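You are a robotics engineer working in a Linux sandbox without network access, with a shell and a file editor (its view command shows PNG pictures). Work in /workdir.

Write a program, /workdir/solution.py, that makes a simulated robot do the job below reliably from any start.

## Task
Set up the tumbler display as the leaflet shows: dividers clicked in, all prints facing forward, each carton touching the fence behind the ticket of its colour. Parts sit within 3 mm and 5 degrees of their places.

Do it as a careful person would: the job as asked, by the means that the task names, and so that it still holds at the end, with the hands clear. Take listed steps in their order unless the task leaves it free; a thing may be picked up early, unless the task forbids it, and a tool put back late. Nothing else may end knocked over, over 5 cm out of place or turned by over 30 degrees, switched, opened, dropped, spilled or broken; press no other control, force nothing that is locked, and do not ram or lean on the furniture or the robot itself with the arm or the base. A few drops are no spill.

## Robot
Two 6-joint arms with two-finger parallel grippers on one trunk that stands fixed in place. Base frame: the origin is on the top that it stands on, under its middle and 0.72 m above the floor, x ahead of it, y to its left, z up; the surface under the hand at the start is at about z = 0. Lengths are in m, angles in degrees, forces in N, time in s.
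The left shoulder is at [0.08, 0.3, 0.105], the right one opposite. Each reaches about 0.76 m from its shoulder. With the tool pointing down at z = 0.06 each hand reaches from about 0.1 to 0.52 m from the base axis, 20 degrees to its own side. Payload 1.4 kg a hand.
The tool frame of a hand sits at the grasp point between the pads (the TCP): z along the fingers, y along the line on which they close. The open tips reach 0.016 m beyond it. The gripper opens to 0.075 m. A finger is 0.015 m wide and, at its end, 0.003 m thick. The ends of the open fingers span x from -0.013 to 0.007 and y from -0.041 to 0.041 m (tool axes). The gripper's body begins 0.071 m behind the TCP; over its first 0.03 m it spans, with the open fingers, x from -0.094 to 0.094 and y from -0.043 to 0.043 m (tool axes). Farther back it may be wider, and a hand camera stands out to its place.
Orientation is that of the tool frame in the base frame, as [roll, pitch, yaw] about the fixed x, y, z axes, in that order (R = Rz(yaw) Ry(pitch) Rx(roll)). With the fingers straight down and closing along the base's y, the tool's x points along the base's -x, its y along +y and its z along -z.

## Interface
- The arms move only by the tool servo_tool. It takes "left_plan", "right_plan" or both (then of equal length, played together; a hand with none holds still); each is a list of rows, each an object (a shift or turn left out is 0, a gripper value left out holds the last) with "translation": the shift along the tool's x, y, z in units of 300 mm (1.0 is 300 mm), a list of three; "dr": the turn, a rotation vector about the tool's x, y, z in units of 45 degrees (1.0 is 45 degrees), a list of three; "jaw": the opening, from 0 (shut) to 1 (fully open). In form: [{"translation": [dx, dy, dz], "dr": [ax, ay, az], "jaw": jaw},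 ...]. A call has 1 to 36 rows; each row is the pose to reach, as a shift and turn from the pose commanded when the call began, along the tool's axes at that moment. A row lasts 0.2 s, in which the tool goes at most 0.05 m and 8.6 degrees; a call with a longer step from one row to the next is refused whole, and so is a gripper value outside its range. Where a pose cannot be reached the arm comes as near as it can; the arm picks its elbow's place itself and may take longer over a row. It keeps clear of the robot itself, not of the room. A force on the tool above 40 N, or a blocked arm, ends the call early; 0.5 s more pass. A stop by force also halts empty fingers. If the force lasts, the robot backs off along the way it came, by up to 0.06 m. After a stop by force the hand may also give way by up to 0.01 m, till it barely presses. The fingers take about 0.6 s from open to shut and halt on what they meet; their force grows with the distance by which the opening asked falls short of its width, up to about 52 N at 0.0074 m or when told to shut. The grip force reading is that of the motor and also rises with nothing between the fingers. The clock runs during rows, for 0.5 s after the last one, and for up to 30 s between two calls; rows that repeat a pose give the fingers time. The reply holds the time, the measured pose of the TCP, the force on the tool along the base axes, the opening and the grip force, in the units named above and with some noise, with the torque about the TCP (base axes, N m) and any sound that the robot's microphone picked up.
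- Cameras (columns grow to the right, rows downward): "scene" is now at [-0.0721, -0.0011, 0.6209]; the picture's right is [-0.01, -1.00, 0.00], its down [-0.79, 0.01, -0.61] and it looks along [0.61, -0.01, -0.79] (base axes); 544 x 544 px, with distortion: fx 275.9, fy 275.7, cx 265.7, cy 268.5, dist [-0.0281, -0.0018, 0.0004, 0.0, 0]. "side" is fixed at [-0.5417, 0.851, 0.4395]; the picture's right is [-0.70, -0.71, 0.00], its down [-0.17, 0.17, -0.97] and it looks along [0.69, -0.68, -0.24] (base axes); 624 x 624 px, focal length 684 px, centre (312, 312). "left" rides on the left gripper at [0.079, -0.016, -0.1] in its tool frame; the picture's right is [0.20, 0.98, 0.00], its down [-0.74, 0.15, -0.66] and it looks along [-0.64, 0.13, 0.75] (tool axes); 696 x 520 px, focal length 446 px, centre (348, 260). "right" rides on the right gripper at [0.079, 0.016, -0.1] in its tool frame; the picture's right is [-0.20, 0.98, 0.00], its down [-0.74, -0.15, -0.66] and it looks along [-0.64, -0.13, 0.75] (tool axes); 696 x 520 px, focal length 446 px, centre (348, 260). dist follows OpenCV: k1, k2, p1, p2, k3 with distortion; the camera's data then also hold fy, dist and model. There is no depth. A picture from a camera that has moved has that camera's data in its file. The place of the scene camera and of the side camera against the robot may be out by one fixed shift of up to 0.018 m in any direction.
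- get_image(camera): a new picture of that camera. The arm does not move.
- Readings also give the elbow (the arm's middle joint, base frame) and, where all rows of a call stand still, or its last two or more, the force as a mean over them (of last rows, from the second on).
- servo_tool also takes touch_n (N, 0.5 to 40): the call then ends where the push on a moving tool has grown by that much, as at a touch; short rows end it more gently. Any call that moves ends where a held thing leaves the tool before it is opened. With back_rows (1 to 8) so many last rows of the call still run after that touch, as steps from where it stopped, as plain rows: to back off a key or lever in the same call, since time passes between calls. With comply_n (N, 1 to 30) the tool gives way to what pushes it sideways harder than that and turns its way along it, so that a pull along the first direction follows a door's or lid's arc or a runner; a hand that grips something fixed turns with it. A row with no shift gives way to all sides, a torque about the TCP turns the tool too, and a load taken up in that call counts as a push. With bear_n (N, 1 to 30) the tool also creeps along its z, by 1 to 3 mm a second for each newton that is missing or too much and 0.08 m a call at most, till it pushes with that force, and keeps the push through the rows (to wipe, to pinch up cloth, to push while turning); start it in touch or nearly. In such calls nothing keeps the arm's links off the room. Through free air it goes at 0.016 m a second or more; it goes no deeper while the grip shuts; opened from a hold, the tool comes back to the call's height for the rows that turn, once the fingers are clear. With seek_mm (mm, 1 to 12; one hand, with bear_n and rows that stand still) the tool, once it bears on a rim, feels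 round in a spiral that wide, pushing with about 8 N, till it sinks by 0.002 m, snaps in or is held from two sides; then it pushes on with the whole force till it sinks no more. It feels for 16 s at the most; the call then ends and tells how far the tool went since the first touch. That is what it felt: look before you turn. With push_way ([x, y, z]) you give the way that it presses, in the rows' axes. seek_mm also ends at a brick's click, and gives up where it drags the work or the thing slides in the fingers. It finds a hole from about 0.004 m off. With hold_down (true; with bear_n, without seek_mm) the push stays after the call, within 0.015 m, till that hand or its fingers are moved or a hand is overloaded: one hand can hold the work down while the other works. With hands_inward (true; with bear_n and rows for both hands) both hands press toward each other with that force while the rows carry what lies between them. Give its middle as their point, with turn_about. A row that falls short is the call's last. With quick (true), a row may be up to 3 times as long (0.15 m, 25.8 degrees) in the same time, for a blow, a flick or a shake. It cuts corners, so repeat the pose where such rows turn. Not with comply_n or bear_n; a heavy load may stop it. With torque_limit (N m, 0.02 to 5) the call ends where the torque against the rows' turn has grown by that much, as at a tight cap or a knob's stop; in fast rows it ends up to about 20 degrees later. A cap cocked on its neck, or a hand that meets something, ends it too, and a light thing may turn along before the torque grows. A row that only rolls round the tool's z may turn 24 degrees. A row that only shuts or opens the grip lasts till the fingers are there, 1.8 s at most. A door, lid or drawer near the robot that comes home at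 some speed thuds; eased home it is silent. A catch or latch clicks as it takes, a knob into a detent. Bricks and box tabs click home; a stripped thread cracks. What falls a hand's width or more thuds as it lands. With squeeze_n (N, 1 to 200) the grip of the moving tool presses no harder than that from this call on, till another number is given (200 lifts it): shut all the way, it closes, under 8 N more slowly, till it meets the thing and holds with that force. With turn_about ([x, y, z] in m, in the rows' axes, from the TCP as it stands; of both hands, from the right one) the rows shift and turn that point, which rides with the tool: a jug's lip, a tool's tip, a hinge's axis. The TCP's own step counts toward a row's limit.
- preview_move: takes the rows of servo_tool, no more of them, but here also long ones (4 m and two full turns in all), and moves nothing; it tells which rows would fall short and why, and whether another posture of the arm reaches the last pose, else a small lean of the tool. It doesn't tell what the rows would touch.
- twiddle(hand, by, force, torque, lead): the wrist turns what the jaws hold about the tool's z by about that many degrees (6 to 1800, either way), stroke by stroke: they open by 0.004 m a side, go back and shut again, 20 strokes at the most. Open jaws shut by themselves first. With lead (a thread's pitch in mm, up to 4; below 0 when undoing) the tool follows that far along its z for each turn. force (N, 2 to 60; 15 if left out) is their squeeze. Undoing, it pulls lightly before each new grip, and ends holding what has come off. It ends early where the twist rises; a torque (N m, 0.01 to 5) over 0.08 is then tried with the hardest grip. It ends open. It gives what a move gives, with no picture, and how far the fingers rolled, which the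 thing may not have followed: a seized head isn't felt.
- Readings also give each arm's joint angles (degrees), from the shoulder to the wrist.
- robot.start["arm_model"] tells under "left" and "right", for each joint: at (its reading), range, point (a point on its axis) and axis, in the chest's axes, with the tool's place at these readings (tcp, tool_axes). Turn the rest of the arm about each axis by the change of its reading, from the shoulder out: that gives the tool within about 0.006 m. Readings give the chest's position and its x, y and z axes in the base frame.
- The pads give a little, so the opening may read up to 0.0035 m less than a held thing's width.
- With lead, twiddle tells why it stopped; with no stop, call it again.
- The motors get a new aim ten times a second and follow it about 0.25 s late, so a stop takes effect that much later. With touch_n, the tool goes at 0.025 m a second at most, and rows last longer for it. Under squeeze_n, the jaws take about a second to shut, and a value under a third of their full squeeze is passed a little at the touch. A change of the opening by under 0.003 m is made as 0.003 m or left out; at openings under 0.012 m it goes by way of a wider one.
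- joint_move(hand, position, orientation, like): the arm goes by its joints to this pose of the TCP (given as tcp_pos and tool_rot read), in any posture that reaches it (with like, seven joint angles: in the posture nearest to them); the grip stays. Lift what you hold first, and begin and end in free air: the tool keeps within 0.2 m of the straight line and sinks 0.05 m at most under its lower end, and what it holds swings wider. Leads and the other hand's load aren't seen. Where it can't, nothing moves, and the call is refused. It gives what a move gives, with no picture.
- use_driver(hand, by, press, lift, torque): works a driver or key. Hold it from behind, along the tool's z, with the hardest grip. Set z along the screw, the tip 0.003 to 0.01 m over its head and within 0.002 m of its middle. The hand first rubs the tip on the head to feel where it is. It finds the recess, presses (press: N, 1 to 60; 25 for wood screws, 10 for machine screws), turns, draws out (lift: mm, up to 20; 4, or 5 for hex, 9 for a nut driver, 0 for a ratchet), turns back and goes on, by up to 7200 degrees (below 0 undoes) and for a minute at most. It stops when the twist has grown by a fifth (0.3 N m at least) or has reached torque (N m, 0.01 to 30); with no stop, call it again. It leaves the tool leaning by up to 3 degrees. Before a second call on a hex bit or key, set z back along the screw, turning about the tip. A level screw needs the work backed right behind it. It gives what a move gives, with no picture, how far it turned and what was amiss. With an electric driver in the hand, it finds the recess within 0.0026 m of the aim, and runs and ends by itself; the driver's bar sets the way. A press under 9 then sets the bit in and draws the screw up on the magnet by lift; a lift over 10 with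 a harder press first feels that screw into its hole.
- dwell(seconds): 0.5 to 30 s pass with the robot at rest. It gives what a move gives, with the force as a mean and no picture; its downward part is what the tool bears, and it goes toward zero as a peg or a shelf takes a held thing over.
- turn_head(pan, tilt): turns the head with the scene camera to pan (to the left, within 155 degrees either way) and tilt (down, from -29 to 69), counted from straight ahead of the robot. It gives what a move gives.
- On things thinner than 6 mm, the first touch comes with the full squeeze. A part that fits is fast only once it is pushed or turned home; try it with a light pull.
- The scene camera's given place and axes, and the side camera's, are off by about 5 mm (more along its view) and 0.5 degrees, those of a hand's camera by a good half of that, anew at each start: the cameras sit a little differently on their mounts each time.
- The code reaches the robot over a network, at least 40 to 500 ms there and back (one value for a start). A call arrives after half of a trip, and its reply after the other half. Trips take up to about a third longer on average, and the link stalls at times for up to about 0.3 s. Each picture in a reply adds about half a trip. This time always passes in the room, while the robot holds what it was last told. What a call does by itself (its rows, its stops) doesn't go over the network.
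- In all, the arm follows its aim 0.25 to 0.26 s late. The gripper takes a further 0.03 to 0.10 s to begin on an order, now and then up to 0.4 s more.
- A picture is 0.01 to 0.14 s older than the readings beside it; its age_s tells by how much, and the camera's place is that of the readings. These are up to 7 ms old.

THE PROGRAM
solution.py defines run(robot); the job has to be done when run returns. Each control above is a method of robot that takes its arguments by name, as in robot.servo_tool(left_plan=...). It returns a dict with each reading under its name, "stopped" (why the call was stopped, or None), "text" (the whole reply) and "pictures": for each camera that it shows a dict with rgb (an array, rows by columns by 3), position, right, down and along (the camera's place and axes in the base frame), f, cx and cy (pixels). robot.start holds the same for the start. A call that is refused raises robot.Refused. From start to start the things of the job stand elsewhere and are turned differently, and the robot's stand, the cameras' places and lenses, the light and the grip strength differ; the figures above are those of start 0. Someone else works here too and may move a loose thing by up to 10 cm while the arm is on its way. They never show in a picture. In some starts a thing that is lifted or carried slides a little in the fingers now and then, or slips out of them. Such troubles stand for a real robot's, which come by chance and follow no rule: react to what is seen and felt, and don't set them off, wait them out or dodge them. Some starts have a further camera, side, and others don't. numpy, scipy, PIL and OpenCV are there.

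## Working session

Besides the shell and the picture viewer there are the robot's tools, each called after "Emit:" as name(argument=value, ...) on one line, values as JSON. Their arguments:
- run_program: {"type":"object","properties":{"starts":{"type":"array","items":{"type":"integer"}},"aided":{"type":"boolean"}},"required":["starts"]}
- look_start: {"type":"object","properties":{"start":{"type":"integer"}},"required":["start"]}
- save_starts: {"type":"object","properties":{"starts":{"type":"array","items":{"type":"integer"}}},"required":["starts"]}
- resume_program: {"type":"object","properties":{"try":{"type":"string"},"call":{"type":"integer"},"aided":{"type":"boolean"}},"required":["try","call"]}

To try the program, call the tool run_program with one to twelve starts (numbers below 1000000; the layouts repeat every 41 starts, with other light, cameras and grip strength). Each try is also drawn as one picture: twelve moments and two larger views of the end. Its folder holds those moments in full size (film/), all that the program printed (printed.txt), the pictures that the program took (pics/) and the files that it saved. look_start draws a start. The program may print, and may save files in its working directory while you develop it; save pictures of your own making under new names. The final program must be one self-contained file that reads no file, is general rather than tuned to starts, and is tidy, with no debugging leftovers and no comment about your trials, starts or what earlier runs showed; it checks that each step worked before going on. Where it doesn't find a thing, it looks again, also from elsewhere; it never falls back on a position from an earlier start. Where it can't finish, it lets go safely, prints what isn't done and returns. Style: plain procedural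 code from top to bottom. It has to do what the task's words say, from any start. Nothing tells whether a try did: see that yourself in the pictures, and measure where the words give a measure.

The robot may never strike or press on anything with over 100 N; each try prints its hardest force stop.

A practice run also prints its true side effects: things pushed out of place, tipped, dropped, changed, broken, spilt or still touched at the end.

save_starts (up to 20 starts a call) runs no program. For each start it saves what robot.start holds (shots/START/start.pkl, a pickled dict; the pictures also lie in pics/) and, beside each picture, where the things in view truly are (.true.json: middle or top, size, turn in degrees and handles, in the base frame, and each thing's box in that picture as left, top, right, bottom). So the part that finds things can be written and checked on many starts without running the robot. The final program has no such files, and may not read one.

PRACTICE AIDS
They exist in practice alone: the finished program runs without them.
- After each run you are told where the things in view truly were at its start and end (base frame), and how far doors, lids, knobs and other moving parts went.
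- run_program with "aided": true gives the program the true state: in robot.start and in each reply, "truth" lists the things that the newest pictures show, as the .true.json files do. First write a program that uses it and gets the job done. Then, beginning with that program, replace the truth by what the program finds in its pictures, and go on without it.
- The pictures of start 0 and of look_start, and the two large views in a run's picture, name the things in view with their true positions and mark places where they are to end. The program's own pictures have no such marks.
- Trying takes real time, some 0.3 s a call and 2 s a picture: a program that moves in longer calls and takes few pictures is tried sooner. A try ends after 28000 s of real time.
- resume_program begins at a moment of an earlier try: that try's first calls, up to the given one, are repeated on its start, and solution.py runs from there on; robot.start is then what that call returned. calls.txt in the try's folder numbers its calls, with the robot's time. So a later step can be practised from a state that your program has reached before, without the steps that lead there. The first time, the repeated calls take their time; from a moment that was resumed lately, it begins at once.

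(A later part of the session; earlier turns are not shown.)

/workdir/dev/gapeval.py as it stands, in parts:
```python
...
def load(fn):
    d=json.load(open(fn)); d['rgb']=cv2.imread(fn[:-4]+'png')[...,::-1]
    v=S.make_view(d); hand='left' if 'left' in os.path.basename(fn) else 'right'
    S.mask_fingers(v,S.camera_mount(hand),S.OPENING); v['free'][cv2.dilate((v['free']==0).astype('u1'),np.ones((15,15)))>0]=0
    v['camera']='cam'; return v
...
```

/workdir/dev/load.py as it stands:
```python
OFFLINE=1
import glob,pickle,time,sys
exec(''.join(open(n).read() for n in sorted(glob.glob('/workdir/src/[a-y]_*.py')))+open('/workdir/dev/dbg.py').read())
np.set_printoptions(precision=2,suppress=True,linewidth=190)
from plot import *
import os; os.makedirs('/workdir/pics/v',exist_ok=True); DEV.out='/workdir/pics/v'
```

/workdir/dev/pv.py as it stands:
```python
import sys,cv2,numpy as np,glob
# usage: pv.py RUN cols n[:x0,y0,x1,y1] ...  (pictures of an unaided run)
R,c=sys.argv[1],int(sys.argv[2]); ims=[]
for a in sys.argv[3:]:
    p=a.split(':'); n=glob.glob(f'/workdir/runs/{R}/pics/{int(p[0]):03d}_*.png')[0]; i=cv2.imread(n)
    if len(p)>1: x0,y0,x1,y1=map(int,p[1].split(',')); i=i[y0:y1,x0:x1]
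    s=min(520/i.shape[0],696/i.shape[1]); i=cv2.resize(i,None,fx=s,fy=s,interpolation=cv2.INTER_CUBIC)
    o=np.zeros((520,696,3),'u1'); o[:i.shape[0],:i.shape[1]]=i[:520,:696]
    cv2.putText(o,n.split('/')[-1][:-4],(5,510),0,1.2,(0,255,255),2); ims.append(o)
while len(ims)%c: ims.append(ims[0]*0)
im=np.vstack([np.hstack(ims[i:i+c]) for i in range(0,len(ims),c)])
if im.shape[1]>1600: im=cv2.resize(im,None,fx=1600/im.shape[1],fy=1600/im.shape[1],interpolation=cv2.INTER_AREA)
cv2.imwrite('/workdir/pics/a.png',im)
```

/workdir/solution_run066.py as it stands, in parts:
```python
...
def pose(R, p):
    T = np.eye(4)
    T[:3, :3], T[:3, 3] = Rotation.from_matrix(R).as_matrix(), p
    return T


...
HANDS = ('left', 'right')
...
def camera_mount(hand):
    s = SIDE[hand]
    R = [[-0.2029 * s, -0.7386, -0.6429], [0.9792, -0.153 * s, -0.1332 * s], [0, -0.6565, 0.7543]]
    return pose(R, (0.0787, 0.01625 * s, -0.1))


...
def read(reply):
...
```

```bash
cd /workdir; cat dev/rk.py dev/rk2.py; echo ------; cat src/f_looking.py; sed -n 1,200p src/b_shapes.py
```

```text
exec(open('/workdir/dev/load.py').read())
import json
DEV.located=lambda *a:None
def pic(fn):
    j=json.load(open(fn[:-4]+'.json')); j['rgb']=cv2.imread(fn)[...,::-1]; return j
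def first_look(run,seed=0):
    global RANDOM
    RANDOM=np.random.default_rng(seed)
    fs=sorted(glob.glob(f'/workdir/runs/{run}/pics/*.png'),key=lambda n:int(os.path.basename(n).split('_')[0]))
    st=pickle.load(open('/workdir/shots/3022/start.pkl','rb')); st['pictures']={c:pic(f'/workdir/runs/{run}/pics/000_{c}.png') for c in ('left','right','scene')}
    class R:
        start=st; Refused=KeyError; left=[n for n in fs if '/000_' not in n]
        def get_image(s,camera):
            fn=s.left.pop(0); assert fn.endswith(camera+'.png'),(fn,camera); p=pic(fn)
            if camera in HANDS: ARMS[camera]['q']=ik(camera,pose(np.c_[p['right'],p['down'],p['along']],p['position'])@inv(camera_mount(camera)))
            return {'pictures':{camera:p}}
    THINGS.clear(); ARMS.clear(); WORLD['errors']=np.zeros((0,0)); WORLD['hints']=[]
    for h in HANDS: BASE[h]=np.array(MOUNT[h],float)
    begin(R())
    for h in HANDS: ARMS[h]['q']=ARMS[h]['seen']=PARKED[h].copy()
    for h in HANDS: calibrate(h)
    return take_view('scene')
if __name__=='__main__':
    for run in sys.argv[2:]:
      for seed in range(int(sys.argv[1])):
        DEV.say=lambda *a:print(run,seed,*a,flush=True) if 'divider rack' in a or 'ticket rack' in a else 0
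        view=first_look(run,seed)
        for name in missing():
            if name not in CARTONS: find(view,name)
        H=pose_of('header rack')
        print('   ',*[f(inv(H)@pose_of(n)) for n in ('divider rack','ticket rack') if n in THINGS])
exec(open('/workdir/dev/rk.py').read().split("if __name__")[0])
def loc(view,name,m,T0,T1,boxes,share,seen,z,found):
    if 'rack' in name or name=='deck': LOG.append(f'{view["camera"][0]}:{name[:4]} {"ok" if found else "MISS"} {share:.2f}/{seen} z={norm(z):.1f} {f(twist(inv(T0)@T1)[:3])}')
DEV.located=loc; DEV.say=lambda *a:0
for seed in range(int(sys.argv[1])):
    LOG=[]
    view=first_look('066_start3022',seed)
    for name in missing(): find(view,name)
    LOG=[]
    for h,n in (('left','deck'),('right','deck'),('left','divider rack'),('left','header rack'),('right','ticket rack')):
        ARMS[other(h)]['q']=PARKED[other(h)].copy(); look([h],n)
    H=pose_of('header rack')
    print(seed,*LOG,sep='\n  '); print('   ',*[f(inv(H)@pose_of(n)) for n in ('divider rack','ticket rack') if n in THINGS])
------
# ---------------------------------------------------------------- looking at things

# How squarely a camera is to look at a thing's front or back, from and to.
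ANYHOW, FACE_ON, EDGE_ON = (0, 1), (0.47, 1), (0, 0.4)


def look(eyes, *names):
    """Looks for these things with these cameras, the best view of each first; gives those that were found."""
    views, found = [take_view(eye) for eye in eyes], set()
    for name in names:
        for view in sorted(views, key=lambda view: blur(view, pose_of(view['camera']), name, boxes_of(THINGS))):
            if locate(view, name):
                found.add(name)
                if 'votes' in THINGS[name]:
                    read_print(view, name)
    return found


def blur(view, camera, name, boxes, balls=None):
    """About how many mm a thing's pose stays in doubt after a picture from a camera at this pose.
    For a carton the doubt across its lane counts more and, once it stands there, that along it too."""
    here, model = pose_of(name), THINGS[name]['shape']
    T = inv(camera) @ here
    some = {key: model[key][::1 + len(model['points']) // 300] for key in ('points', 'ways')}
    k, uv, normals = in_sight(view, some, T, [(to_box @ here, half) for to_box, half in boxes])
    points = carry(T, some['points'][k])
    if balls is not None:
        centres, rays = carry(inv(camera), balls[0]), points / norm(points, axis=1)[:, None]
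        along = np.clip(rays @ centres.T, 0, norm(points, axis=1)[:, None])
        free = (norm(along[..., None] * rays[:, None] - centres, axis=-1) > balls[1] + 0.005).all(1)
        points, normals = points[free], normals[free]
    a = np.c_[normals, -(normals * points[:, :2]).sum(1) / points[:, 2]] * view['K'][0, 0] / points[:, 2:] * MM
    J = np.c_[a, np.cross(points - T[:3, 3], a) / 0.06]
    doubts = inv(J.T @ J / (1 + len(J) / 150) + np.eye(6) / 100)
    across, along, _ = np.diag(T[:3, :3].T @ doubts[:3, :3] @ T[:3, :3]) * (name in CARTONS)
    weighed = np.trace(doubts) + 12 * (across + along * (THINGS[name]['on'] == 'deck'))
    return weighed ** 0.5 + 0.2 * len(some['points']) / (len(J) + 5)


def viewpoint(hand, names, facing, others=True):
    """How good the best safe view of these things is for a hand's camera (less is better), and the joint angles
    for it. The other arm counts as it stands, or as parked."""
    target = carry(pose_of(names[0]), THINGS[names[0]]['shape']['points']).mean(0)[None]
    q = RANDOM.uniform(LOW + 10 * DEG, HIGH - 10 * DEG, (100000, 6))
    q[:, 0] = np.arctan2(*(target[0] - BASE[hand])[1::-1]) + RANDOM.uniform(-1, 1, len(q))
    q[:, 3] = np.clip(RANDOM.uniform(90, 210, len(q)) * DEG - q[:, 1] - q[:, 2], LOW[3] + 0.15, HIGH[3] - 0.15)
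    cameras = fk(hand, q) @ camera_mount(hand)
    x, y, z = carry(inv(cameras), target)[:, 0].T
    square = np.abs((cameras[:, :3, 3] - target) @ pose_of(names[0])[:3, 1]) / norm([x, y, z], axis=0)
    q = q[(square >= facing[0]) & (square <= facing[1]) & (np.abs(x) < 0.45 * z) & (np.abs(y + 0.2 * z) < 0.3 * z)
          & (z > 0.16) & (z < 0.55)][:4000]
    rest = true_angles(other(hand)) if others else PARKED[other(hand)]
    room = clearance(hand, q, hand_balls(hand, OPENING), obstacles() + boxes_of(riders_of(other(hand))), others)
    room *= gap(*arm_balls(hand, q, hand_balls(hand, OPENING)), arm_boxes(other(hand), rest)) > 0.06
    q = q[room > max(0.012, min(0.04, 0.7 * room.max(initial=0)))][:200 if others else 80]
    view = {'K': ARMS[hand]['K'], 'free': np.pad(np.full((480, 656), 9.0), 20)}
    mask_fingers(view, camera_mount(hand), OPENING)
    balls = arm_balls(other(hand), rest, hand_balls(other(hand), ARMS[other(hand)]['width']))
    boxes = [b for b in boxes_of(THINGS) if gap(target[None], 0, [b]) < 0.2]
    costs = [sum(blur(view, camera, name, boxes, balls) for name in names)
             for camera in fk(hand, q) @ camera_mount(hand)]
    costs += 0.15 * norm(q - true_angles(hand), axis=1)
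    DEV.say('    watch', hand, names, len(q), g(np.sort(costs)[:3], 2))  #D
    return (costs.min(), q[costs.argmin()]) if len(q) else (np.inf, None)


def best_eyes(name, facing):
    """The hands, the one first whose camera sees a part and its base better; one that is at work is preferred."""
    names = name, THINGS[name]['on']
    return sorted(HANDS, key=lambda hand: viewpoint(hand, names, facing, False)[0] * (1 + 0.3 * parked(hand)))


def watch(hand, *names, facing=ANYHOW):
    """Takes a hand to where its camera has a good view of these things. Tells whether there is such a place."""
    _, q = viewpoint(hand, names, facing)
    if q is not None:
        travel(hand, q, OPENING)
    return q is not None


def approach(hand, goal, name, opening=None):
    """Takes the tool to a pose near a thing. Where the room is tight, it looks from a little way off first."""
    at, base = inv(pose_of(name)) @ goal, THINGS[name]['on'] or name
    if margins(hand, reach(hand, goal))[1] < 0.03:
        travel(hand, stand_off(hand, goal), opening)
        was = inv(pose_of(name)) @ pose_of(hand)  #D
        if not look([hand], base) and base == 'deck':
            DEV.say('    offlook misses the deck')  #D
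            look([hand], *riders_of(base))
        DEV.say('    offlook', base, g((inv(pose_of(name)) @ pose_of(hand) - was)[:3, 3] / MM), 'base', f(BASE[hand] - MOUNT[hand]), 'bias', g(ARMS[hand]['bias'] / DEG))  #D
    travel(hand, reach(hand, spare_base(hand, pose_of(name) @ at, opening or ARMS[hand]['width'])), opening)

# ---------------------------------------------------------------- shapes of the things
# In mm, in a frame at the middle of a thing's foot: x along it, z up, its front toward -y.

SIZE = {'deck': (250, 172, 18), 'header': (210, 4, 190), 'divider': (108, 4, 56), 'fence': (210, 3, 36),
        'ticket': (48, 3, 38), 'carton': (56, 56, 125)}
RIDGE = ((224, 12, 38), (0, 72, 0))
# Slots in the deck: middle, length along x and y, and height of the rim.
DECK_SLOTS = ([(0, 72, 211.4, 5.2, 38), (0, -52, 211.6, 4.2, 18)]
              + [(x, 8, 5.2, 81.2, 18) for x in (-99, -33, 33, 99)] + [(x, -75, 49.3, 4.2, 18) for x in (-66, 0, 66)])


def ring(x, y, length, width, z):
    corners = [(x + a * length / 2, y + b * width / 2, z) for a, b in ((-1, -1), (1, -1), (1, 1), (-1, 1))]
    return [(corners[i - 1], corners[i]) for i in range(4)]


def box_edges(size, at=(0, 0, 0)):
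    low, high = ring(at[0], at[1], *size[:2], at[2]), ring(at[0], at[1], *size[:2], at[2] + size[2])
    return low + high + [(a[0], b[0]) for a, b in zip(low, high)]


def shape(edges, blocks, step=4, darks=()):
    """Points along the edges with their directions, and the solid blocks.
    A dark edge has a dark hollow to its left, seen from above."""
    points, ways, dark = [], [], []
    for k, (a, b) in enumerate(np.array(list(edges) + list(darks), float)):
        n = max(1, int(norm(b - a) / step))
        points += [a + (b - a) * (i + 0.5) / n for i in range(n)]
        ways += [(b - a) / norm(b - a)] * n
        dark += [k >= len(edges)] * n
    return {'points': np.array(points) * MM, 'ways': np.array(ways), 'dark': np.array(dark), 'blocks': blocks}


def plate(size, radius=0, tab=None):
    """An upright plate with round upper corners, which may stand on a tab (length, height)."""
    length, thick, height = size
    foot, low = tab or (length, 0)
    half = [(0, 0), (foot / 2, 0), (foot / 2, low), (length / 2, low)]
    half += [(length / 2 - radius * (1 - np.cos(a)), height - radius * (1 - np.sin(a)))
             for a in np.arange(4) * 30 * DEG]
    half.append((0, height))
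    lines = [(a, b) for a, b in zip(half, half[1:]) if a != b]
    edges = [((k * a[0], y, a[1]), (k * b[0], y, b[1]))
             for a, b in lines for k in (-1, 1) for y in (-thick / 2, thick / 2)]
    corners = {half[1], half[3], half[-2]} - ({half[-2]} if radius else set())
    edges += [((k * x, -thick / 2, z), (k * x, thick / 2, z)) for x, z in corners for k in (-1, 1)]
    blocks = [((min(foot, length - 2 * radius), thick, height), (0, 0, 0)),
              ((length, thick, height - low - radius), (0, 0, low))]
    return shape(edges, blocks[:2 if radius else 1], 2 + length / 100)


def joined(parts):
    """One shape for several, each at its pose."""
    return {'points': np.vstack([carry(T, part['points']) for part, T in parts]),
            'ways': np.vstack([part['ways'] @ T[:3, :3].T for part, T in parts]),
            'dark': np.concatenate([part['dark'] for part, _ in parts])}


def block(size, at=(0, 0, 0)):
    return shape(box_edges(size, at), [(size, at)], 3)


SHAPES = {
    'deck': shape(box_edges(SIZE['deck']) + box_edges((224, 12, 20), (0, 72, 18)) + [((-125, -64, 18), (125, -64, 18))],
                  [(SIZE['deck'], (0, 0, 0)), RIDGE], 5, sum((ring(*slot) for slot in DECK_SLOTS), [])),
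    'header': plate(SIZE['header']),
    'divider': plate(SIZE['divider'], 11.5, (80, 10)),
    'fence': plate(SIZE['fence'], 5),
    'ticket': plate(SIZE['ticket']),
    'carton': block(SIZE['carton']),
    'header rack': block((227, 71, 21), (0, -22.5, 0)),
    'divider rack': block((100, 150, 15.5)),
    'ticket rack': block((192, 26, 15)),
    'leaflet stand': shape([((-210, 0, 0), (210, 0, 0))], []),
    'leaflet': block((420, 3, 306)),
    'spot': shape(ring(0, 0, 200, 200, 20) + ring(0, 0, 70, 70, 20), []),
}

# Room to stay out of: the brackets at the racks' ends, the wall, and what may stand behind the header and the leaflet.
KEEP_OUT = {'header rack': [((271, 24, 11), (0, -22.5, 0)), ((700, 400, 150), (-100, 320, 0)),
                            ((3000, 400, 1500), (0, 540, 0))],
            'divider rack': [((24, 194, 11), (0, 0, 0))], 'ticket rack': [((236, 22, 11), (0, 0, 0))],
            'leaflet': [((420, 250, 306), (0, 125, 0))]}
LEAFLET_LEAN = turn(0, -30 * DEG)
# A thing that has fallen on its back, against the point under its middle.
LYING = {kind: shift(0, -height / 2 * MM, thick / 2 * MM) @ turn(0, -90 * DEG)
         for kind, (_, thick, height) in SIZE.items()}
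# The parts that stand in each rack, with the places of their slots.
RACKS = {'header rack': {'header': shift(z=0.005), 'fence': shift(0, -0.046, 0.005)},
         'divider rack': {f'divider {k + 1}': shift(0, 0.04 * k - 0.06, 0.006) for k in range(4)},
         'ticket rack': {f'ticket {k + 1}': shift(0.062 * (k - 1), 0, 0.005) for k in range(3)},
         'leaflet stand': {'leaflet': LEAFLET_LEAN}}
```

```bash
cd /workdir; cat src/c_vision.py; ls runs/ | tail -30; ls runs/066* | head -30
```

```text
# ---------------------------------------------------------------- fitting shapes to pictures

WAYS = 8
FINGER_PARTS = [[(5, 0, 16), (6.3, 3, 16), (-7, 0, 16), (-7, 3, 16), (6.3, 7.5, -11), (6.3, 0, -11), (-29, 0, -11)],
                [(6.3, 7.5, -11), (6.3, 0, -11), (-29, 0, -11), (6.5, 29, -62), (6.5, 0, -62), (-70, 0, -62)]]


def make_view(picture):
    """Prepares a picture: straightened, with the distance to the nearest edge of each direction
    and with the depth up to which each pixel has a free view."""
    rgb = np.ascontiguousarray(picture['rgb'], np.uint8)
    K = np.array([[picture['f'], 0, picture['cx']], [0, picture.get('fy', picture['f']), picture['cy']], [0, 0, 1]])
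    clear = np.zeros(rgb.shape[:2], np.uint8)
    clear[4:-4, 4:-4] = 1
    if picture.get('dist') is not None:
        rgb, clear = (cv2.undistort(a, K, np.array(picture['dist'], float)) for a in (rgb, clear))
    smooth = cv2.GaussianBlur(rgb.astype(np.float32), (0, 0), 0.8)
    tone = np.sqrt(smooth + 12) * 0.2
    gx, gy = cv2.Sobel(tone, -1, 1, 0) / 4, cv2.Sobel(tone, -1, 0, 1) / 4
    best = (gx * gx + gy * gy).argmax(2)[..., None]
    gx, gy = (np.take_along_axis(g, best, 2)[..., 0] for g in (gx, gy))
    weak = max(0.03, 3.5 * np.median(np.hypot(gx, gy)))
    edge = cv2.Canny((gx * 4000).astype(np.int16), (gy * 4000).astype(np.int16), weak * 4000, weak * 6500,
                     L2gradient=True) > 0
    way = np.arctan2(gy, gx) * WAYS / np.pi
    far = [cv2.distanceTransform((~(edge & (np.abs((way - k + WAYS / 2) % WAYS - WAYS / 2) < 0.85))).astype(np.uint8),
                                 cv2.DIST_L2, 3) for k in range(WAYS)]
    T = pose(np.c_[picture['right'], picture['down'], picture['along']], picture['position'])
    return {'rgb': smooth, 'tone': tone, 'far': np.stack(far), 'weak': weak, 'K': K, 'T': T,
            'free': clear * np.float32(9)}


def project(view, points):
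    """Pixels of points that are given in the camera's frame."""
    return points[..., :2] / np.maximum(points[..., 2:], 0.005) * np.diag(view['K'])[:2] + view['K'][:2, 2]


def pixel(image, uv):
    """The image's values at these pixels; the border stands for what lies outside."""
    u = np.clip(np.rint(uv[..., 0]), 0, image.shape[1] - 1).astype(int)
    v = np.clip(np.rint(uv[..., 1]), 0, image.shape[0] - 1).astype(int)
    return image[v, u]


def mask_fingers(view, mount, width):
    mask = np.zeros(view['free'].shape, np.uint8)
    for part in FINGER_PARTS:
        for side in (-1, 1):
            corners = (np.array(part) * MM + (0, width / 2, 0)) * (1, side, 1)
            cv2.fillConvexPoly(mask, cv2.convexHull(project(view, carry(inv(mount), corners)).astype(np.int32)), 1)
    mask[455:] = 1
    view['free'][cv2.dilate(mask, np.ones((9, 9))) > 0] = 0


def mask_balls(view, centres, radii):
    """Marks what lies behind these balls (in the camera's frame) as hidden."""
    depth = np.full_like(view['free'], 9)
    for k in np.argsort(-centres[:, 2]):
        if centres[k, 2] > 0.5 * norm(centres[k]):
            size = view['K'][0, 0] * (radii[k] + 0.004) * norm(centres[k]) / centres[k, 2] ** 2
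            cv2.circle(depth, project(view, centres[k]).astype(int).tolist(), int(size) + 1, centres[k, 2], -1)
    view['free'] = np.minimum(view['free'], depth)


def hidden(points, eye, boxes):
    """Which of the points the boxes hide from the eye."""
    out = np.zeros(len(points), bool)
    for to_box, half in boxes:
        p = carry(to_box, points)
        ray = carry(to_box, eye[None]) - p + 1e-12
        a, b = (0.0001 - half - p) / ray, (half - 0.0001 - p) / ray
        enter, leave = np.minimum(a, b).max(1), np.maximum(a, b).min(1)
        out |= (enter < leave) & (leave > 0) & (enter < 1)
    return out


def small_moves(v):
    """Poses for many shifts v[:, :3] and rotation vectors v[:, 3:]."""
    T = shift(*v[:, :3].T)
    T[:, :3, :3] = Rotation.from_rotvec(v[:, 3:]).as_matrix()
    return T


def in_sight(view, model, T, boxes):
    """The model's points that the camera can see with the thing at T, in its frame: which, where, and normals."""
    points = carry(T, model['points'])
    uv = project(view, points)
    along = project(view, points + model['ways'] @ T[:3, :3].T * MM) - uv
    normals = along[:, ::-1] * (1, -1) / (norm(along, axis=1)[:, None] + 1e-9)
    seen = (points[:, 2] > 0.02) & (points[:, 2] < pixel(view['free'], uv))
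    seen &= norm(along, axis=1) * points[:, 2] > 0.135 * MM * view['K'][0, 0]
    seen[seen] = ~hidden(model['points'][seen], inv(T)[:3, 3], boxes)
    return np.flatnonzero(seen), uv[seen], normals[seen]


def edge_offsets(view, uv, normals, dark, reach):
    """How far along its normal each point lies from an edge in the picture, and whether there is one."""
    steps = np.arange(-reach - 1.5, reach + 1.6, 0.5)
    at = (uv[:, None] + steps[:, None] * normals[:, None]).astype(np.float32)
    side = (normals[:, None, ::-1] * (1.2, -1.2)).astype(np.float32)
    line = sum(cv2.remap(view['tone'], at + k * side, None, cv2.INTER_LINEAR, borderMode=cv2.BORDER_REPLICATE)
               for k in (-1, 0, 1)) / 3
    change = line[:, 4:] - line[:, :-4]
    strength = np.where(dark[:, None], -change.mean(2), np.sqrt((change ** 2).mean(2)))
    steps, mid = steps[3:-3], strength[:, 1:-1]
    peak = (mid >= strength[:, :-2]) & (mid > strength[:, 2:]) & (mid > 0.6 * view['weak'])
    k = (peak * np.sqrt(np.abs(mid)) * np.exp(-(steps / reach) ** 2)).argmax(1)
    rows = np.arange(len(k))
    a, b, c = strength[rows, k], strength[rows, k + 1], strength[rows, k + 2]
    return steps[k] + np.clip(0.25 * (a - c) / (a - 2 * b + c - 1e-9), -0.5, 0.5), peak[rows, k]


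def refine(view, model, T, spread, z, boxes):
    """Draws the model onto the edges near it. The pose is T moved by spread @ z, with z of unit variance."""
    info, share, count = np.eye(len(z)), 0.0, 0
    for reach in (5, 3.5, 2.5, 2):
        now = T @ nudge(spread @ z)
        k, uv, normals = in_sight(view, model, now, boxes)
        if len(k) < 8:
            return z, info, 0.0, 0
        offsets, found = edge_offsets(view, uv, normals, model['dark'][k], reach)
        tries = T @ small_moves((z + 0.001 * np.eye(len(z))) @ spread.T)
        J = ((project(view, carry(tries, model['points'][k])) - uv) * normals).sum(2).T / 0.001
        step = np.zeros(len(z))
        for _ in range(4):
            miss = offsets - J @ step
            weight = found / (1 + (miss * 4 / reach) ** 2) / (1 + len(k) / 150)
            info = np.eye(len(z)) + J.T @ (J * weight[:, None])
            step = np.linalg.solve(info, J.T @ (weight * offsets) - z)
        z = z + step
        share, count = np.mean(found * np.exp(-(offsets - J @ step) ** 2 / 2)), len(k)
    return z, info, share, count


def fit(view, model, T, spread, boxes):
    """Finds a thing near the pose T in the camera's frame; the columns of spread are its likely errors.
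    The boxes, in the thing's frame, may hide it. Gives z, its information, the share of the
    edge points that were found and their number."""
    n = spread.shape[1]
    k, uv, normals = in_sight(view, model, T, boxes)
    if len(k) < 8:
        return np.zeros(n), np.eye(n), 0.0, 0
    some = RANDOM.permutation(len(k))[:160]
    points = model['points'][k[some]].astype(np.float32)
    ways = np.rint(np.arctan2(normals[some, 1], normals[some, 0]) * WAYS / np.pi).astype(int) % WAYS
    J = (project(view, carry(T @ small_moves(0.01 * spread.T), points)) - uv[some]).reshape(n, -1) / 0.01
    sizes, axes = np.linalg.eigh(J @ J.T / len(some))
    sizes = np.sqrt(np.maximum(sizes, 1e-9))
    axes, sizes = axes[:, sizes > 0.5], sizes[sizes > 0.5]
    rows, columns = view['free'].shape
    caution = 0.003 + 0.35 / len(k)
    far = np.where(view['free'] > carry(T, points)[:, 2].mean(), view['far'], -1).reshape(-1, columns)
    Z, blur = np.zeros((1, len(sizes))), max(sizes.max(initial=0), 2.0)
    scatter, many = np.full(len(sizes), 1.3), 3000 if blur > 8 else 600
    while blur > 2:
        blur = max(min(blur * 0.5, 16), 2)
        Z = np.vstack([Z, Z[RANDOM.integers(len(Z), size=many)] + RANDOM.normal(size=(many, len(sizes))) * scatter])
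        at = project(view, carry((T @ small_moves(Z @ (spread @ axes).T)).astype(np.float32), points))
        at[..., 1] = np.clip(at[..., 1], 0, rows - 1) + ways * rows
        distance = pixel(far, at)
        score = np.where(distance < 0, 0.3, np.maximum(0, 1 - distance / (2 * blur))).mean(1) - caution * (Z * Z).sum(1)
        order = np.argsort(-score)[:300]
        kept = []
        for i in order:
            if len(kept) < 12 and all(norm((Z[i] - Z[j]) * sizes) > blur for j in kept):
                kept.append(i)
        Z, scatter, many = Z[kept], np.minimum(0.55 * blur / sizes, 0.7), 1200
    fits = [refine(view, model, T, spread, axes @ z, boxes) for z in Z[:4]]
    return max(fits, key=lambda f: f[2] * min(1, f[3] / len(k)) ** 0.5 - caution * f[0] @ f[0])


def finger_shape(hand, width):
    """The edges of the two fingers that stand out against the room in the hand's camera, in the tool's frame."""
    edges = []
    for side in (-1, 1):
        lines = [((6.1, 3.4, 12.5), (6.3, 7, -8)), ((6.3, 8.9, -14.5), (6.5, 19, -39))]
        if side * SIDE[hand] * 0.01625 < width / 2 - 0.004:
            lines += [((2.8, 0, 16.1), (-4.9, 0, 16)), ((-9.7, 0.1, 12.5), (-38.9, 1.1, -23.2))]
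        for k, line in enumerate(lines):
            line = (np.array(line) + (0, width / 2 / MM, 0)) * (1, side, 1)
            edges.append(line[::side if k > 1 else -side])
    return shape([], [], 1.5, edges)

055_start285
055_start3005
055_start3009
056_start2999
056_start3005
056_start3009
057_start0
058_start3010
058_start3011
058_start3040
059_start0
060_start2999
061_start2999
062_start2999
063_start2999
064_start3012
064_start3013
064_start3014
064_start3015
064_start3016
065_start3017
065_start3018
065_start3019
065_start3020
065_start3021
066_start3022
066_start3023
066_start3024
066_start3025
066_start3026
runs/066_start3022:
calls.txt
film
film.png
pics
printed.txt
solution.py

runs/066_start3023:
calls.txt
film
film.png
pics
printed.txt
solution.py

runs/066_start3024:
calls.txt
film
film.png
pics
printed.txt
solution.py

runs/066_start3025:
calls.txt
film
film.png
pics
printed.txt
```

```bash
cd /workdir; cat runs/066_start3022/printed.txt | head; cat > dev/tcps.py <<'E'
exec(open('/workdir/dev/load.py').read())
import json
run=sys.argv[1]
fs=sorted(glob.glob(f'/workdir/runs/{run}/pics/*.json'),key=lambda n:int(os.path.basename(n).split('_')[0]))
for fn in fs[:int(sys.argv[2])]:
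    p=json.load(open(fn)); c=fn[:-5].split('_')[-1]
    if c in HANDS:
        T=pose(np.c_[p['right'],p['down'],p['along']],p['position'])@inv(camera_mount(c))
        print(os.path.basename(fn),np.round(T[:3,3]*1000),np.round(T[:3,2],2))
    else: print(os.path.basename(fn))
E
python3 dev/tcps.py 066_start3022 90; sed -n 1,140p src/h_parts.py
```

```text
Trouble: the header does not find its slot
Trouble: the header is not where it was
Trouble: the divider 1 is not where it was
Trouble: the divider 1 is not where it was
Trouble: the divider 1 is not where it was
Trouble: the divider 1 is not where it was
Trouble: the divider 1 is not where it was
Trouble: the divider 1 is not where it was
Trouble: the divider 1 is not where it was
Trouble: the divider 1 is not where it was
000_left.json [304. 298. 129.] [-0.02 -0.   -1.  ]
000_scene.json
000_side.json
000_right.json [ 397. -297.  119.] [-0.04  0.   -1.  ]
002_left.json [280. 404. 519.] [0.9  0.43 0.02]
005_right.json [ 281. -405.  516.] [ 0.9  -0.43  0.02]
006_scene.json
009_left.json [293.  67. 129.] [ 0.23 -0.53 -0.82]
013_right.json [ 280. -128.   83.] [ 0.19  0.62 -0.76]
017_left.json [247. 215. 114.] [ 0.02  0.11 -0.99]
019_left.json [462. 114. 125.] [ 0.39  0.52 -0.76]
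023_right.json [ 237. -197.   90.] [ 0.61 -0.1  -0.79]
024_scene.json
030_left.json [330.  38.  80.] [ 0.01  0.01 -1.  ]
032_left.json [326.  41.  58.] [ 0.    0.01 -1.  ]
037_scene.json
038_left.json [334.  43.  39.] [-0.06  0.02 -1.  ]
040_scene.json
041_left.json [350.  43.  39.] [-0.08 -0.01 -1.  ]
043_scene.json
044_left.json [363.  41.  41.] [-0.06 -0.01 -1.  ]
046_scene.json
047_left.json [375.  37.  43.] [-0.05 -0.01 -1.  ]
049_scene.json
050_left.json [386.  32.  44.] [-0.04 -0.01 -1.  ]
052_scene.json
053_left.json [392.  26.  44.] [-0.02 -0.04 -1.  ]
058_scene.json
059_left.json [385.  29.  81.] [ 0.01  0.   -1.  ]
061_left.json [374.  37.  93.] [ 0.09 -0.09 -0.99]
063_left.json [382.  33.  79.] [ 0.09 -0.09 -0.99]
066_left.json [385.  31.  59.] [ 0.1  -0.09 -0.99]
071_scene.json
072_left.json [386.  27.  39.] [ 0.07 -0.12 -0.99]
074_scene.json
075_left.json [388.  29.  39.] [ 0.04 -0.14 -0.99]
077_scene.json
078_left.json [393.  25.  40.] [ 0.01 -0.17 -0.99]
080_scene.json
081_left.json [397.  22.  39.] [-0.01 -0.21 -0.98]
083_scene.json
084_left.json [400.  22.  41.] [ 0.01 -0.24 -0.97]
086_scene.json
087_left.json [400.  19.  46.] [ 0.01 -0.22 -0.97]
089_scene.json
090_left.json [397.  14.  48.] [ 0.04 -0.21 -0.98]
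092_scene.json
093_left.json [385.  12.  48.] [ 0.09 -0.23 -0.97]
095_scene.json
096_left.json [332.  35.  45.] [-0.08 -0.07 -0.99]
099_scene.json
100_left.json [335.  39.  83.] [-0.08 -0.06 -0.99]
105_right.json [486. 171. 143.] [ 0.01  0.97 -0.26]
108_right.json [488. 199. 142.] [-0.01  0.97 -0.26]
112_right.json [485. 229. 167.] [-0.01  0.97 -0.25]
115_right.json [353. -43. 214.] [ 0.07  0.98 -0.18]
116_right.json [353. -43. 214.] [ 0.07  0.98 -0.18]
121_left.json [246. 203. 194.] [ 0.82 -0.22 -0.53]
122_right.json [376. -45. 196.] [ 0.08  0.98 -0.18]
123_scene.json
125_left.json [246. 203. 194.] [ 0.82 -0.22 -0.53]
126_right.json [375. -46. 184.] [ 0.1   0.98 -0.18]
127_scene.json
143_left.json [246. 203. 193.] [ 0.82 -0.22 -0.53]
144_right.json [372. -45. 186.] [ 0.09  0.97 -0.2 ]
145_scene.json
147_left.json [246. 203. 193.] [ 0.82 -0.22 -0.53]
148_right.json [374. -45. 186.] [ 0.1   0.98 -0.19]
149_scene.json
175_left.json [246. 203. 193.] [ 0.82 -0.22 -0.53]
176_right.json [372. -62. 188.] [ 0.11  0.97 -0.2 ]
177_scene.json
179_left.json [246. 203. 193.] [ 0.82 -0.22 -0.53]
180_right.json [373. -47. 185.] [ 0.1   0.98 -0.19]
181_scene.json
196_left.json [246. 203. 193.] [ 0.82 -0.22 -0.53]
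197_right.json [372. -45. 188.] [ 0.1   0.98 -0.18]
198_scene.json
200_left.json [246. 203. 193.] [ 0.82 -0.22 -0.53]
201_right.json [376. -46. 185.] [ 0.1   0.98 -0.18]
202_scene.json
221_scene.json
222_scene.json
224_right.json [352. -49. 221.] [ 0.1   0.98 -0.18]
225_right.json [352. -49. 221.] [ 0.1   0.98 -0.18]
228_left.json [242. 123. 222.] [-0.06 -0.78 -0.62]
229_right.json [371. -48. 203.] [ 0.1   0.98 -0.18]
230_scene.json
232_left.json [242. 123. 222.] [-0.06 -0.78 -0.62]
233_right.json [375. -48. 182.] [ 0.11  0.98 -0.18]

# ---------------------------------------------------------------- taking and setting the parts
# The thing 'place' is where the held part is to go: on the deck, or back in its rack.

GENTLE = 9


def lose(name):
    THINGS[name]['lost'] = True
    raise Trouble(f'the {name} is not where it was')


def lies(name):
    return THINGS[name]['on'] is None and pose_of(name)[2, 2] < 0.5


def upright(name):
    """A thing's pose, but for the lean of a small plate in its slot: closing fingers take that out."""
    T = pose_of(name)
    return T if name == 'header' or lies(name) else place(*T[:2, 3], yaw_of(T), T[2, 3])


def close_on(hand, name, chosen, thickness):
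    """Comes up to a thing, looking as it goes, and grips it with the chosen grasp. Gives that grasp's pose."""
    kind, base = THINGS[name]['kind'], THINGS[name]['on']
    grasp, _, away = (part[chosen] for part in GRASPS[kind])
    opening = HANDLING[kind]['opening']
    if kind == 'ticket' and off_base(hand, upright(name) @ grasp, opening) < 0.003:
        opening = NARROW
    approach(hand, upright(name) @ grasp @ away, name, opening)
    doubt(name, IN_SLOT if base else ON_TABLE)
    for ahead in (0.5, 0):
        if name not in look([hand], *[base] * bool(base), name) and (ahead or not base):
            lose(name)
        ARMS[hand]['away'] = shift(*away[:3, 3] * (1 - ahead))
        goals = [spare_base(hand, upright(name) @ grasp @ shift(*away[:3, 3] * (ahead + k)), opening)
                 for k in (0.4, 0.2, 0)]
        stop = glide(hand, goals)
        if stop == SHORT:
            take_aim(hand)
        if stop and (stop != SHORT or not near(pose_of(hand), goals[-1], 0.005)):
            raise Trouble(f'the hand met something on its way to the {name}')
    stop = all(grip(hand, 0, GENTLE if kind == 'carton' else 200) for _ in range(2))
    DEV.say('  gripped', ARMS[hand]['width'], f(inv(pose_of(name) @ grasp) @ pose_of(hand)))  #D
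    if stop or not max(EMPTY, thickness - 0.0035) < ARMS[hand]['width'] < thickness + 0.002:
        grip(hand, opening)
        lose(name)
    return grasp


def let_go(hand, opening):
    """Opens the fingers and draws the hand back the way it came."""
    grip(hand, opening)
    away, ARMS[hand]['away'] = ARMS[hand]['away'], None
    glide(hand, [pose_of(hand) @ away])


def in_lane(name):
    """Tells whether this is a carton that is down in its lane."""
    if name not in CARTONS:
        return False
    miss = twist(inv(pose_of('deck') @ homes('carton', LANES[THINGS[name]['colour']])[0]) @ pose_of(name))
    return (np.abs(miss) < (0.01, 0.05, 0.03, 0.25, 0.25, 0.25)).all()


def take(hand, name, chosen):
    """Takes a part with this grasp and lifts it out."""
    kind = THINGS[name]['kind']
    THINGS[name]['tried'][HANDS.index(hand), 0, chosen] += 0.15 * (kind != 'carton' or in_lane(name))
    grasp = close_on(hand, name, chosen, SIZE[kind][1] * MM)
    start = upright(name)
    lift = 0.006 if in_lane(name) else HANDLING[kind]['lift'] + (THINGS[name]['on'] == 'deck') * 0.02
    x, _, z, _, pitch, _ = twist(inv(grasp) @ inv(start) @ pose_of(hand))
    held = grasp @ shift(x, 0, z) @ turn(1, pitch)
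    seat = (THINGS[name]['on'], THINGS[name]['at']) if THINGS[name]['on'] and kind != 'carton' else None
    set_thing(name, hand, inv(held), [0] * 6, retries=0, seat=seat)
    if glide(hand, [spare_base(hand, shift(z=lift) @ start @ held, ARMS[hand]['width'])]):
        raise Trouble(f'the {name} did not come out')
    slid(name, (2.5, 0.3, 2.5, 0.5, 2, 0.5))
    look([hand], name)


def tool_for(name, T):
    """The tool's pose with a held part at the pose T against its place."""
    return pose_of('place') @ T @ inv(THINGS[name]['at'])


def put(hand, name, stages, end=0, step=0.003):
    """Takes a held part through stages against its place: a pose each, and the force (N)
    with which the middle or an end of its foot is to push there."""
    foot, stages = pose_of('place') @ shift(end * HANDLING[THINGS[name]['kind']]['foot'] / 2), stages[:1] + stages
    pushes = [push(force, foot) for _, force in stages]
    stop = glide(hand, [tool_for(name, T) for T, _ in stages], step, pushes, angle=1.2)
    if stop:
        raise Trouble(f'with the {name}: {stop}')


def offset(name, end=0):
    """Where the middle or an end of a part's foot is against its place, and how it is turned."""
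    corner = shift(end * HANDLING[THINGS[name]['kind']]['foot'] / 2)
    return twist(inv(pose_of('place') @ corner) @ pose_of(name) @ corner)


def measure(eyes, name, end=0):
    """Looks at a part and at what it is to go into, and gives its offset. A carton in its lane can do without
    being seen: there it is set by feel, and checked once the hand is off it."""
    base = THINGS['place']['on']
    if THINGS[name]['on'] in HANDS:
        slid(name, IN_HAND)
    found = look(eyes, base, name)
    for thing in (base, name):
        if thing not in found and thing not in look({*eyes, 'scene'}, thing) and not in_lane(name):
            lose(thing)
    DEV.say('  offset', f(offset(name, end)), 'sd', f(np.sqrt(np.diag(doubt_between(name, base, pose_of(name))))), [ARMS[h]['force'] for h in HANDS if riders_of(h)])  #D
    DEV.check(name)  #D
    return offset(name, end)


def observe(hand, name):
    """Brings the other hand to where it sees a held part at its place. Gives the cameras to look with."""
    watching = watch(other(hand), name, THINGS['place']['on'])
    return [other(hand)] * watching + [hand] + ['scene'] * (name == 'header' or not watching)


def feel(hand, name, end, pose_for, at, way, mark, most, load=0.0, peck=0.0):
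    """Slides a corner of a held part from a point along a way, bearing down with a load (N), until it has passed
    a mark on that way or holds against the most push. Gives where it got to, and whether it was held. With a
    peck (N) the corner is pressed down wherever it catches, and counts as held only if it then sinks."""
    way, force = np.array(way), 0.0
    if peck:
        put(hand, name, [(pose_for(at), (0, 0, -peck))], end)
    start = now = offset(name, end)[:3]
    for _ in range(36):
        here = at + way * ((now - at) @ way)
        put(hand, name, [(pose_for(here + 0.0015 * way), force * way - (0, 0, load))], end)
        before, now = now, offset(name, end)[:3]
        gone = (now - before) @ way
        DEV.trail.append(np.r_[now / MM, force])  #D
        if peck and (now[2] < max(start[2], before[2] - 0.0006) or force > 1.2):
            here = at + way * ((now - at) @ way - 0.0005 * force)
```

```bash
cd /workdir; python3 dev/tcps.py 066_start3022 200 | sed -n 90,200p; python3 dev/pv.py 066_start3022 3 6 17 19 367 369 365 2>&1 | tail -2
```

```text
233_right.json [375. -48. 182.] [ 0.11  0.98 -0.18]
234_scene.json
270_left.json [217.  60. 302.] [ 0.33 -0.44 -0.84]
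274_right.json [219.  73. 206.] [ 0.41  0.13 -0.9 ]
278_left.json [298.  74. 195.] [ 0.23 -0.12 -0.96]
281_right.json [276. -34. 229.] [-0.04  0.63 -0.78]
283_scene.json
285_left.json [275.  80. 249.] [ 0.35 -0.83 -0.43]
288_right.json [276. -11. 229.] [ 0.19  0.4  -0.9 ]
289_scene.json
292_right.json [378. -73. 211.] [ 0.06  0.71 -0.7 ]
294_right.json [374. -57. 193.] [ 0.08  0.71 -0.7 ]
298_right.json [376. -37. 215.] [ 0.09  0.7  -0.71]
300_right.json [367. -62. 241.] [ 0.12  0.6  -0.79]
304_left.json [303. 219. 269.] [ 0.47 -0.31 -0.83]
305_right.json [367. -67. 232.] [ 0.12  0.61 -0.78]
306_scene.json
308_left.json [303. 219. 269.] [ 0.47 -0.31 -0.83]
309_right.json [370. -67. 212.] [ 0.13  0.6  -0.79]
310_scene.json
322_left.json [303. 219. 268.] [ 0.47 -0.31 -0.83]
323_right.json [368. -68. 218.] [ 0.12  0.59 -0.8 ]
324_scene.json
326_left.json [303. 219. 268.] [ 0.47 -0.31 -0.83]
327_right.json [370. -66. 216.] [ 0.13  0.61 -0.78]
328_scene.json
363_left.json [210.  25. 238.] [ 0.21 -0.28 -0.94]
364_scene.json
367_left.json [290. 196. 118.] [ 0.62  0.01 -0.78]
369_left.json [283. 174.  76.] [ 0.62  0.01 -0.78]
371_scene.json
374_left.json [267.  13. 232.] [-0.02 -0.41 -0.91]
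376_left.json [282. 182. 127.] [ 0.09  0.01 -1.  ]
380_right.json [263. 117. 115.] [ 0.01  0.53 -0.85]
381_scene.json
385_left.json [297. 213. 116.] [ 0.61  0.02 -0.79]
387_left.json [283. 214.  75.] [ 0.61  0.02 -0.79]
389_left.json [297. 213.  57.] [ 0.61  0.02 -0.79]
393_left.json [309. 214.  72.] [ 0.61  0.02 -0.79]
395_left.json [293.  96. 100.] [ 0.54  0.07 -0.84]
399_right.json [ 260. -132.  208.] [-0.15  0.73 -0.66]
400_left.json [327. 104.  87.] [ 0.54  0.08 -0.84]
402_right.json [ 260. -132.  208.] [-0.15  0.73 -0.66]
403_left.json [331. 106.  67.] [ 0.55  0.07 -0.84]
443_left.json [260. 161. 136.] [-0.05  0.01 -1.  ]
444_scene.json
447_left.json [267. 187. 102.] [ 0.51  0.01 -0.86]
449_left.json [277. 174.  79.] [ 0.51  0.01 -0.86]
451_scene.json
454_left.json [275. 251. 150.] [ 0.49 -0.46 -0.74]
457_right.json [180. 140. 118.] [ 0.05  0.69 -0.73]
460_left.json [274. 258. 111.] [ 0.2  -0.1  -0.97]
461_left.json [274. 257. 111.] [ 0.2  -0.1  -0.97]
465_right.json [284. 160. 124.] [-0.12  0.45 -0.89]
466_right.json [284. 160. 124.] [-0.12  0.45 -0.89]
467_right.json [284. 160. 124.] [-0.12  0.45 -0.89]
469_scene.json
470_scene.json
471_scene.json
473_left.json [283. 238. 132.] [ 0.37 -0.34 -0.86]
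476_right.json [285. 160. 164.] [ 0.52  0.58 -0.63]
479_left.json [251. 278. 124.] [ 0.26  0.34 -0.9 ]
483_right.json [233. 186.  99.] [-0.15  0.44 -0.88]
486_left.json [244. 306. 121.] [ 0.19 -0.12 -0.97]
489_right.json [268. 177. 182.] [ 0.4   0.57 -0.72]
493_left.json [310. 387.  75.] [-0.03  0.01 -1.  ]
495_left.json [312. 384.  62.] [-0.03  0.02 -1.  ]
500_scene.json
501_scene.json
502_scene.json
504_left.json [220. 255. 136.] [-0.08 -0.21 -0.98]
507_right.json [244. 134. 167.] [-0.4   0.53 -0.75]
510_left.json [309. 303. 123.] [-0.12  0.12 -0.98]
514_right.json [320. 181. 134.] [ 0.37  0.72 -0.58]
517_left.json [296. 295. 138.] [ 0.61  0.1  -0.79]
520_right.json [270. 194. 106.] [ 0.28  0.55 -0.79]
522_scene.json
523_scene.json
525_scene.json
527_scene.json
529_left.json [280. 307. 122.] [ 0.09 -0.28 -0.95]
532_right.json [332. 126. 207.] [ 0.34  0.2  -0.92]
535_left.json [279. 361. 106.] [ 0.13 -0.59 -0.8 ]
538_right.json [509. -10. 133.] [ 0.41  0.74 -0.53]
542_left.json [492. 117. 153.] [ 0.06 -0.64 -0.77]
545_right.json [ 478. -167.  144.] [ 0.31 -0.21 -0.93]
547_scene.json
548_scene.json
550_scene.json
553_scene.json
555_scene.json
557_left.json [261. 344. 134.] [ 0.1   0.03 -0.99]
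560_right.json [301. 288. 191.] [ 0.26  0.79 -0.56]
563_left.json [325. 315. 129.] [ 0.12 -0.24 -0.96]
566_right.json [327. 190. 322.] [ 0.3   0.72 -0.62]
569_left.json [243. 317. 149.] [ 0.09 -0.2  -0.97]
573_right.json [405.   0. 249.] [ 0.45  0.51 -0.73]
575_scene.json
576_scene.json
577_scene.json
579_left.json [289. 302. 137.] [ 0.22 -0.1  -0.97]
582_right.json [254. 226. 186.] [ 0.07  0.48 -0.87]
585_left.json [323. 272. 132.] [-0.04  0.05 -1.  ]
588_right.json [300. 294. 186.] [ 0.28  0.65 -0.7 ]
591_left.json [241. 310. 111.] [ 0.38  0.04 -0.93]
595_right.json [214. 235. 267.] [-0.05  0.8  -0.6 ]
597_scene.json
598_scene.json
599_scene.json
601_left.json [236. 276. 108.] [ 0.23 -0.14 -0.96]
604_right.json [234. 172. 155.] [-0.12  0.46 -0.88]
                      ~~~~~~~~~~~~~~~~~~~~~~~~~~~~~~~~~~~~~~~~~~~~~~~~~~~~~~~~~~^^^
IndexError: list index out of range
```

```bash
cd /workdir; grep -n "def stand_off" -A16 src/e_motion.py; grep -n "RANDOM =" src/*; python3 dev/pv.py 066_start3022 3 6 17 367 369 385 447; head -5 runs/066_start3022/calls.txt
```

```text
229:def stand_off(hand, T):
230-    """Joint angles that bring the tool near a pose, but leave more room round the arm."""
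231-    steps = np.vstack([np.zeros(3), RANDOM.normal(0, 0.03, (600, 3))])
232-    q = reach(hand, shift(*steps.T) @ T)
233-    (own, room), spare = margins(hand, q).T, slack(q - ARMS[hand]['bias'])
234-    fits = (spare > np.clip(spare[0], 0, 8) - 0.5) & (own > np.clip(own[0], 0.005, 0.02) - 0.001)
235-    best = (np.minimum(room, 0.04) - 0.15 * norm(steps, axis=1) + fits).argmax()
236-    DEV.say('    standoff', g(room[[0, best]] / MM, 0), g(steps[best] / MM, 0), g(own[[0, best]] / MM, 0), g(spare[[0, best]], 0))  #D
237-    return q[best]
238-
239-
240-def find_way(hand, start, goal):
241-    """A way between two sets of joint angles that keeps clear of the room, and how clear it is all along."""
242-    own, room = margins(hand, np.array([start, goal])).min(0)
243-    leeway, need = (max(0, 0.024 - own), 0), min(0.015, room - 0.003)
244-    marks = np.r_[np.linspace(0, 1, 10)[1:] ** 2, np.linspace(1, 2, 9)[1:], 3 - np.linspace(1, 0, 10)[1:] ** 2]
245-    blend = np.maximum(0, 1 - np.abs(marks[:, None] - np.arange(4)))
src/a_geometry.py:18:RANDOM = np.random.default_rng(1)
1 4.6 s servo_tool
2 4.8 s get_image
3 9.8 s servo_tool
4 10.0 s get_image
5 10.5 s get_image
```

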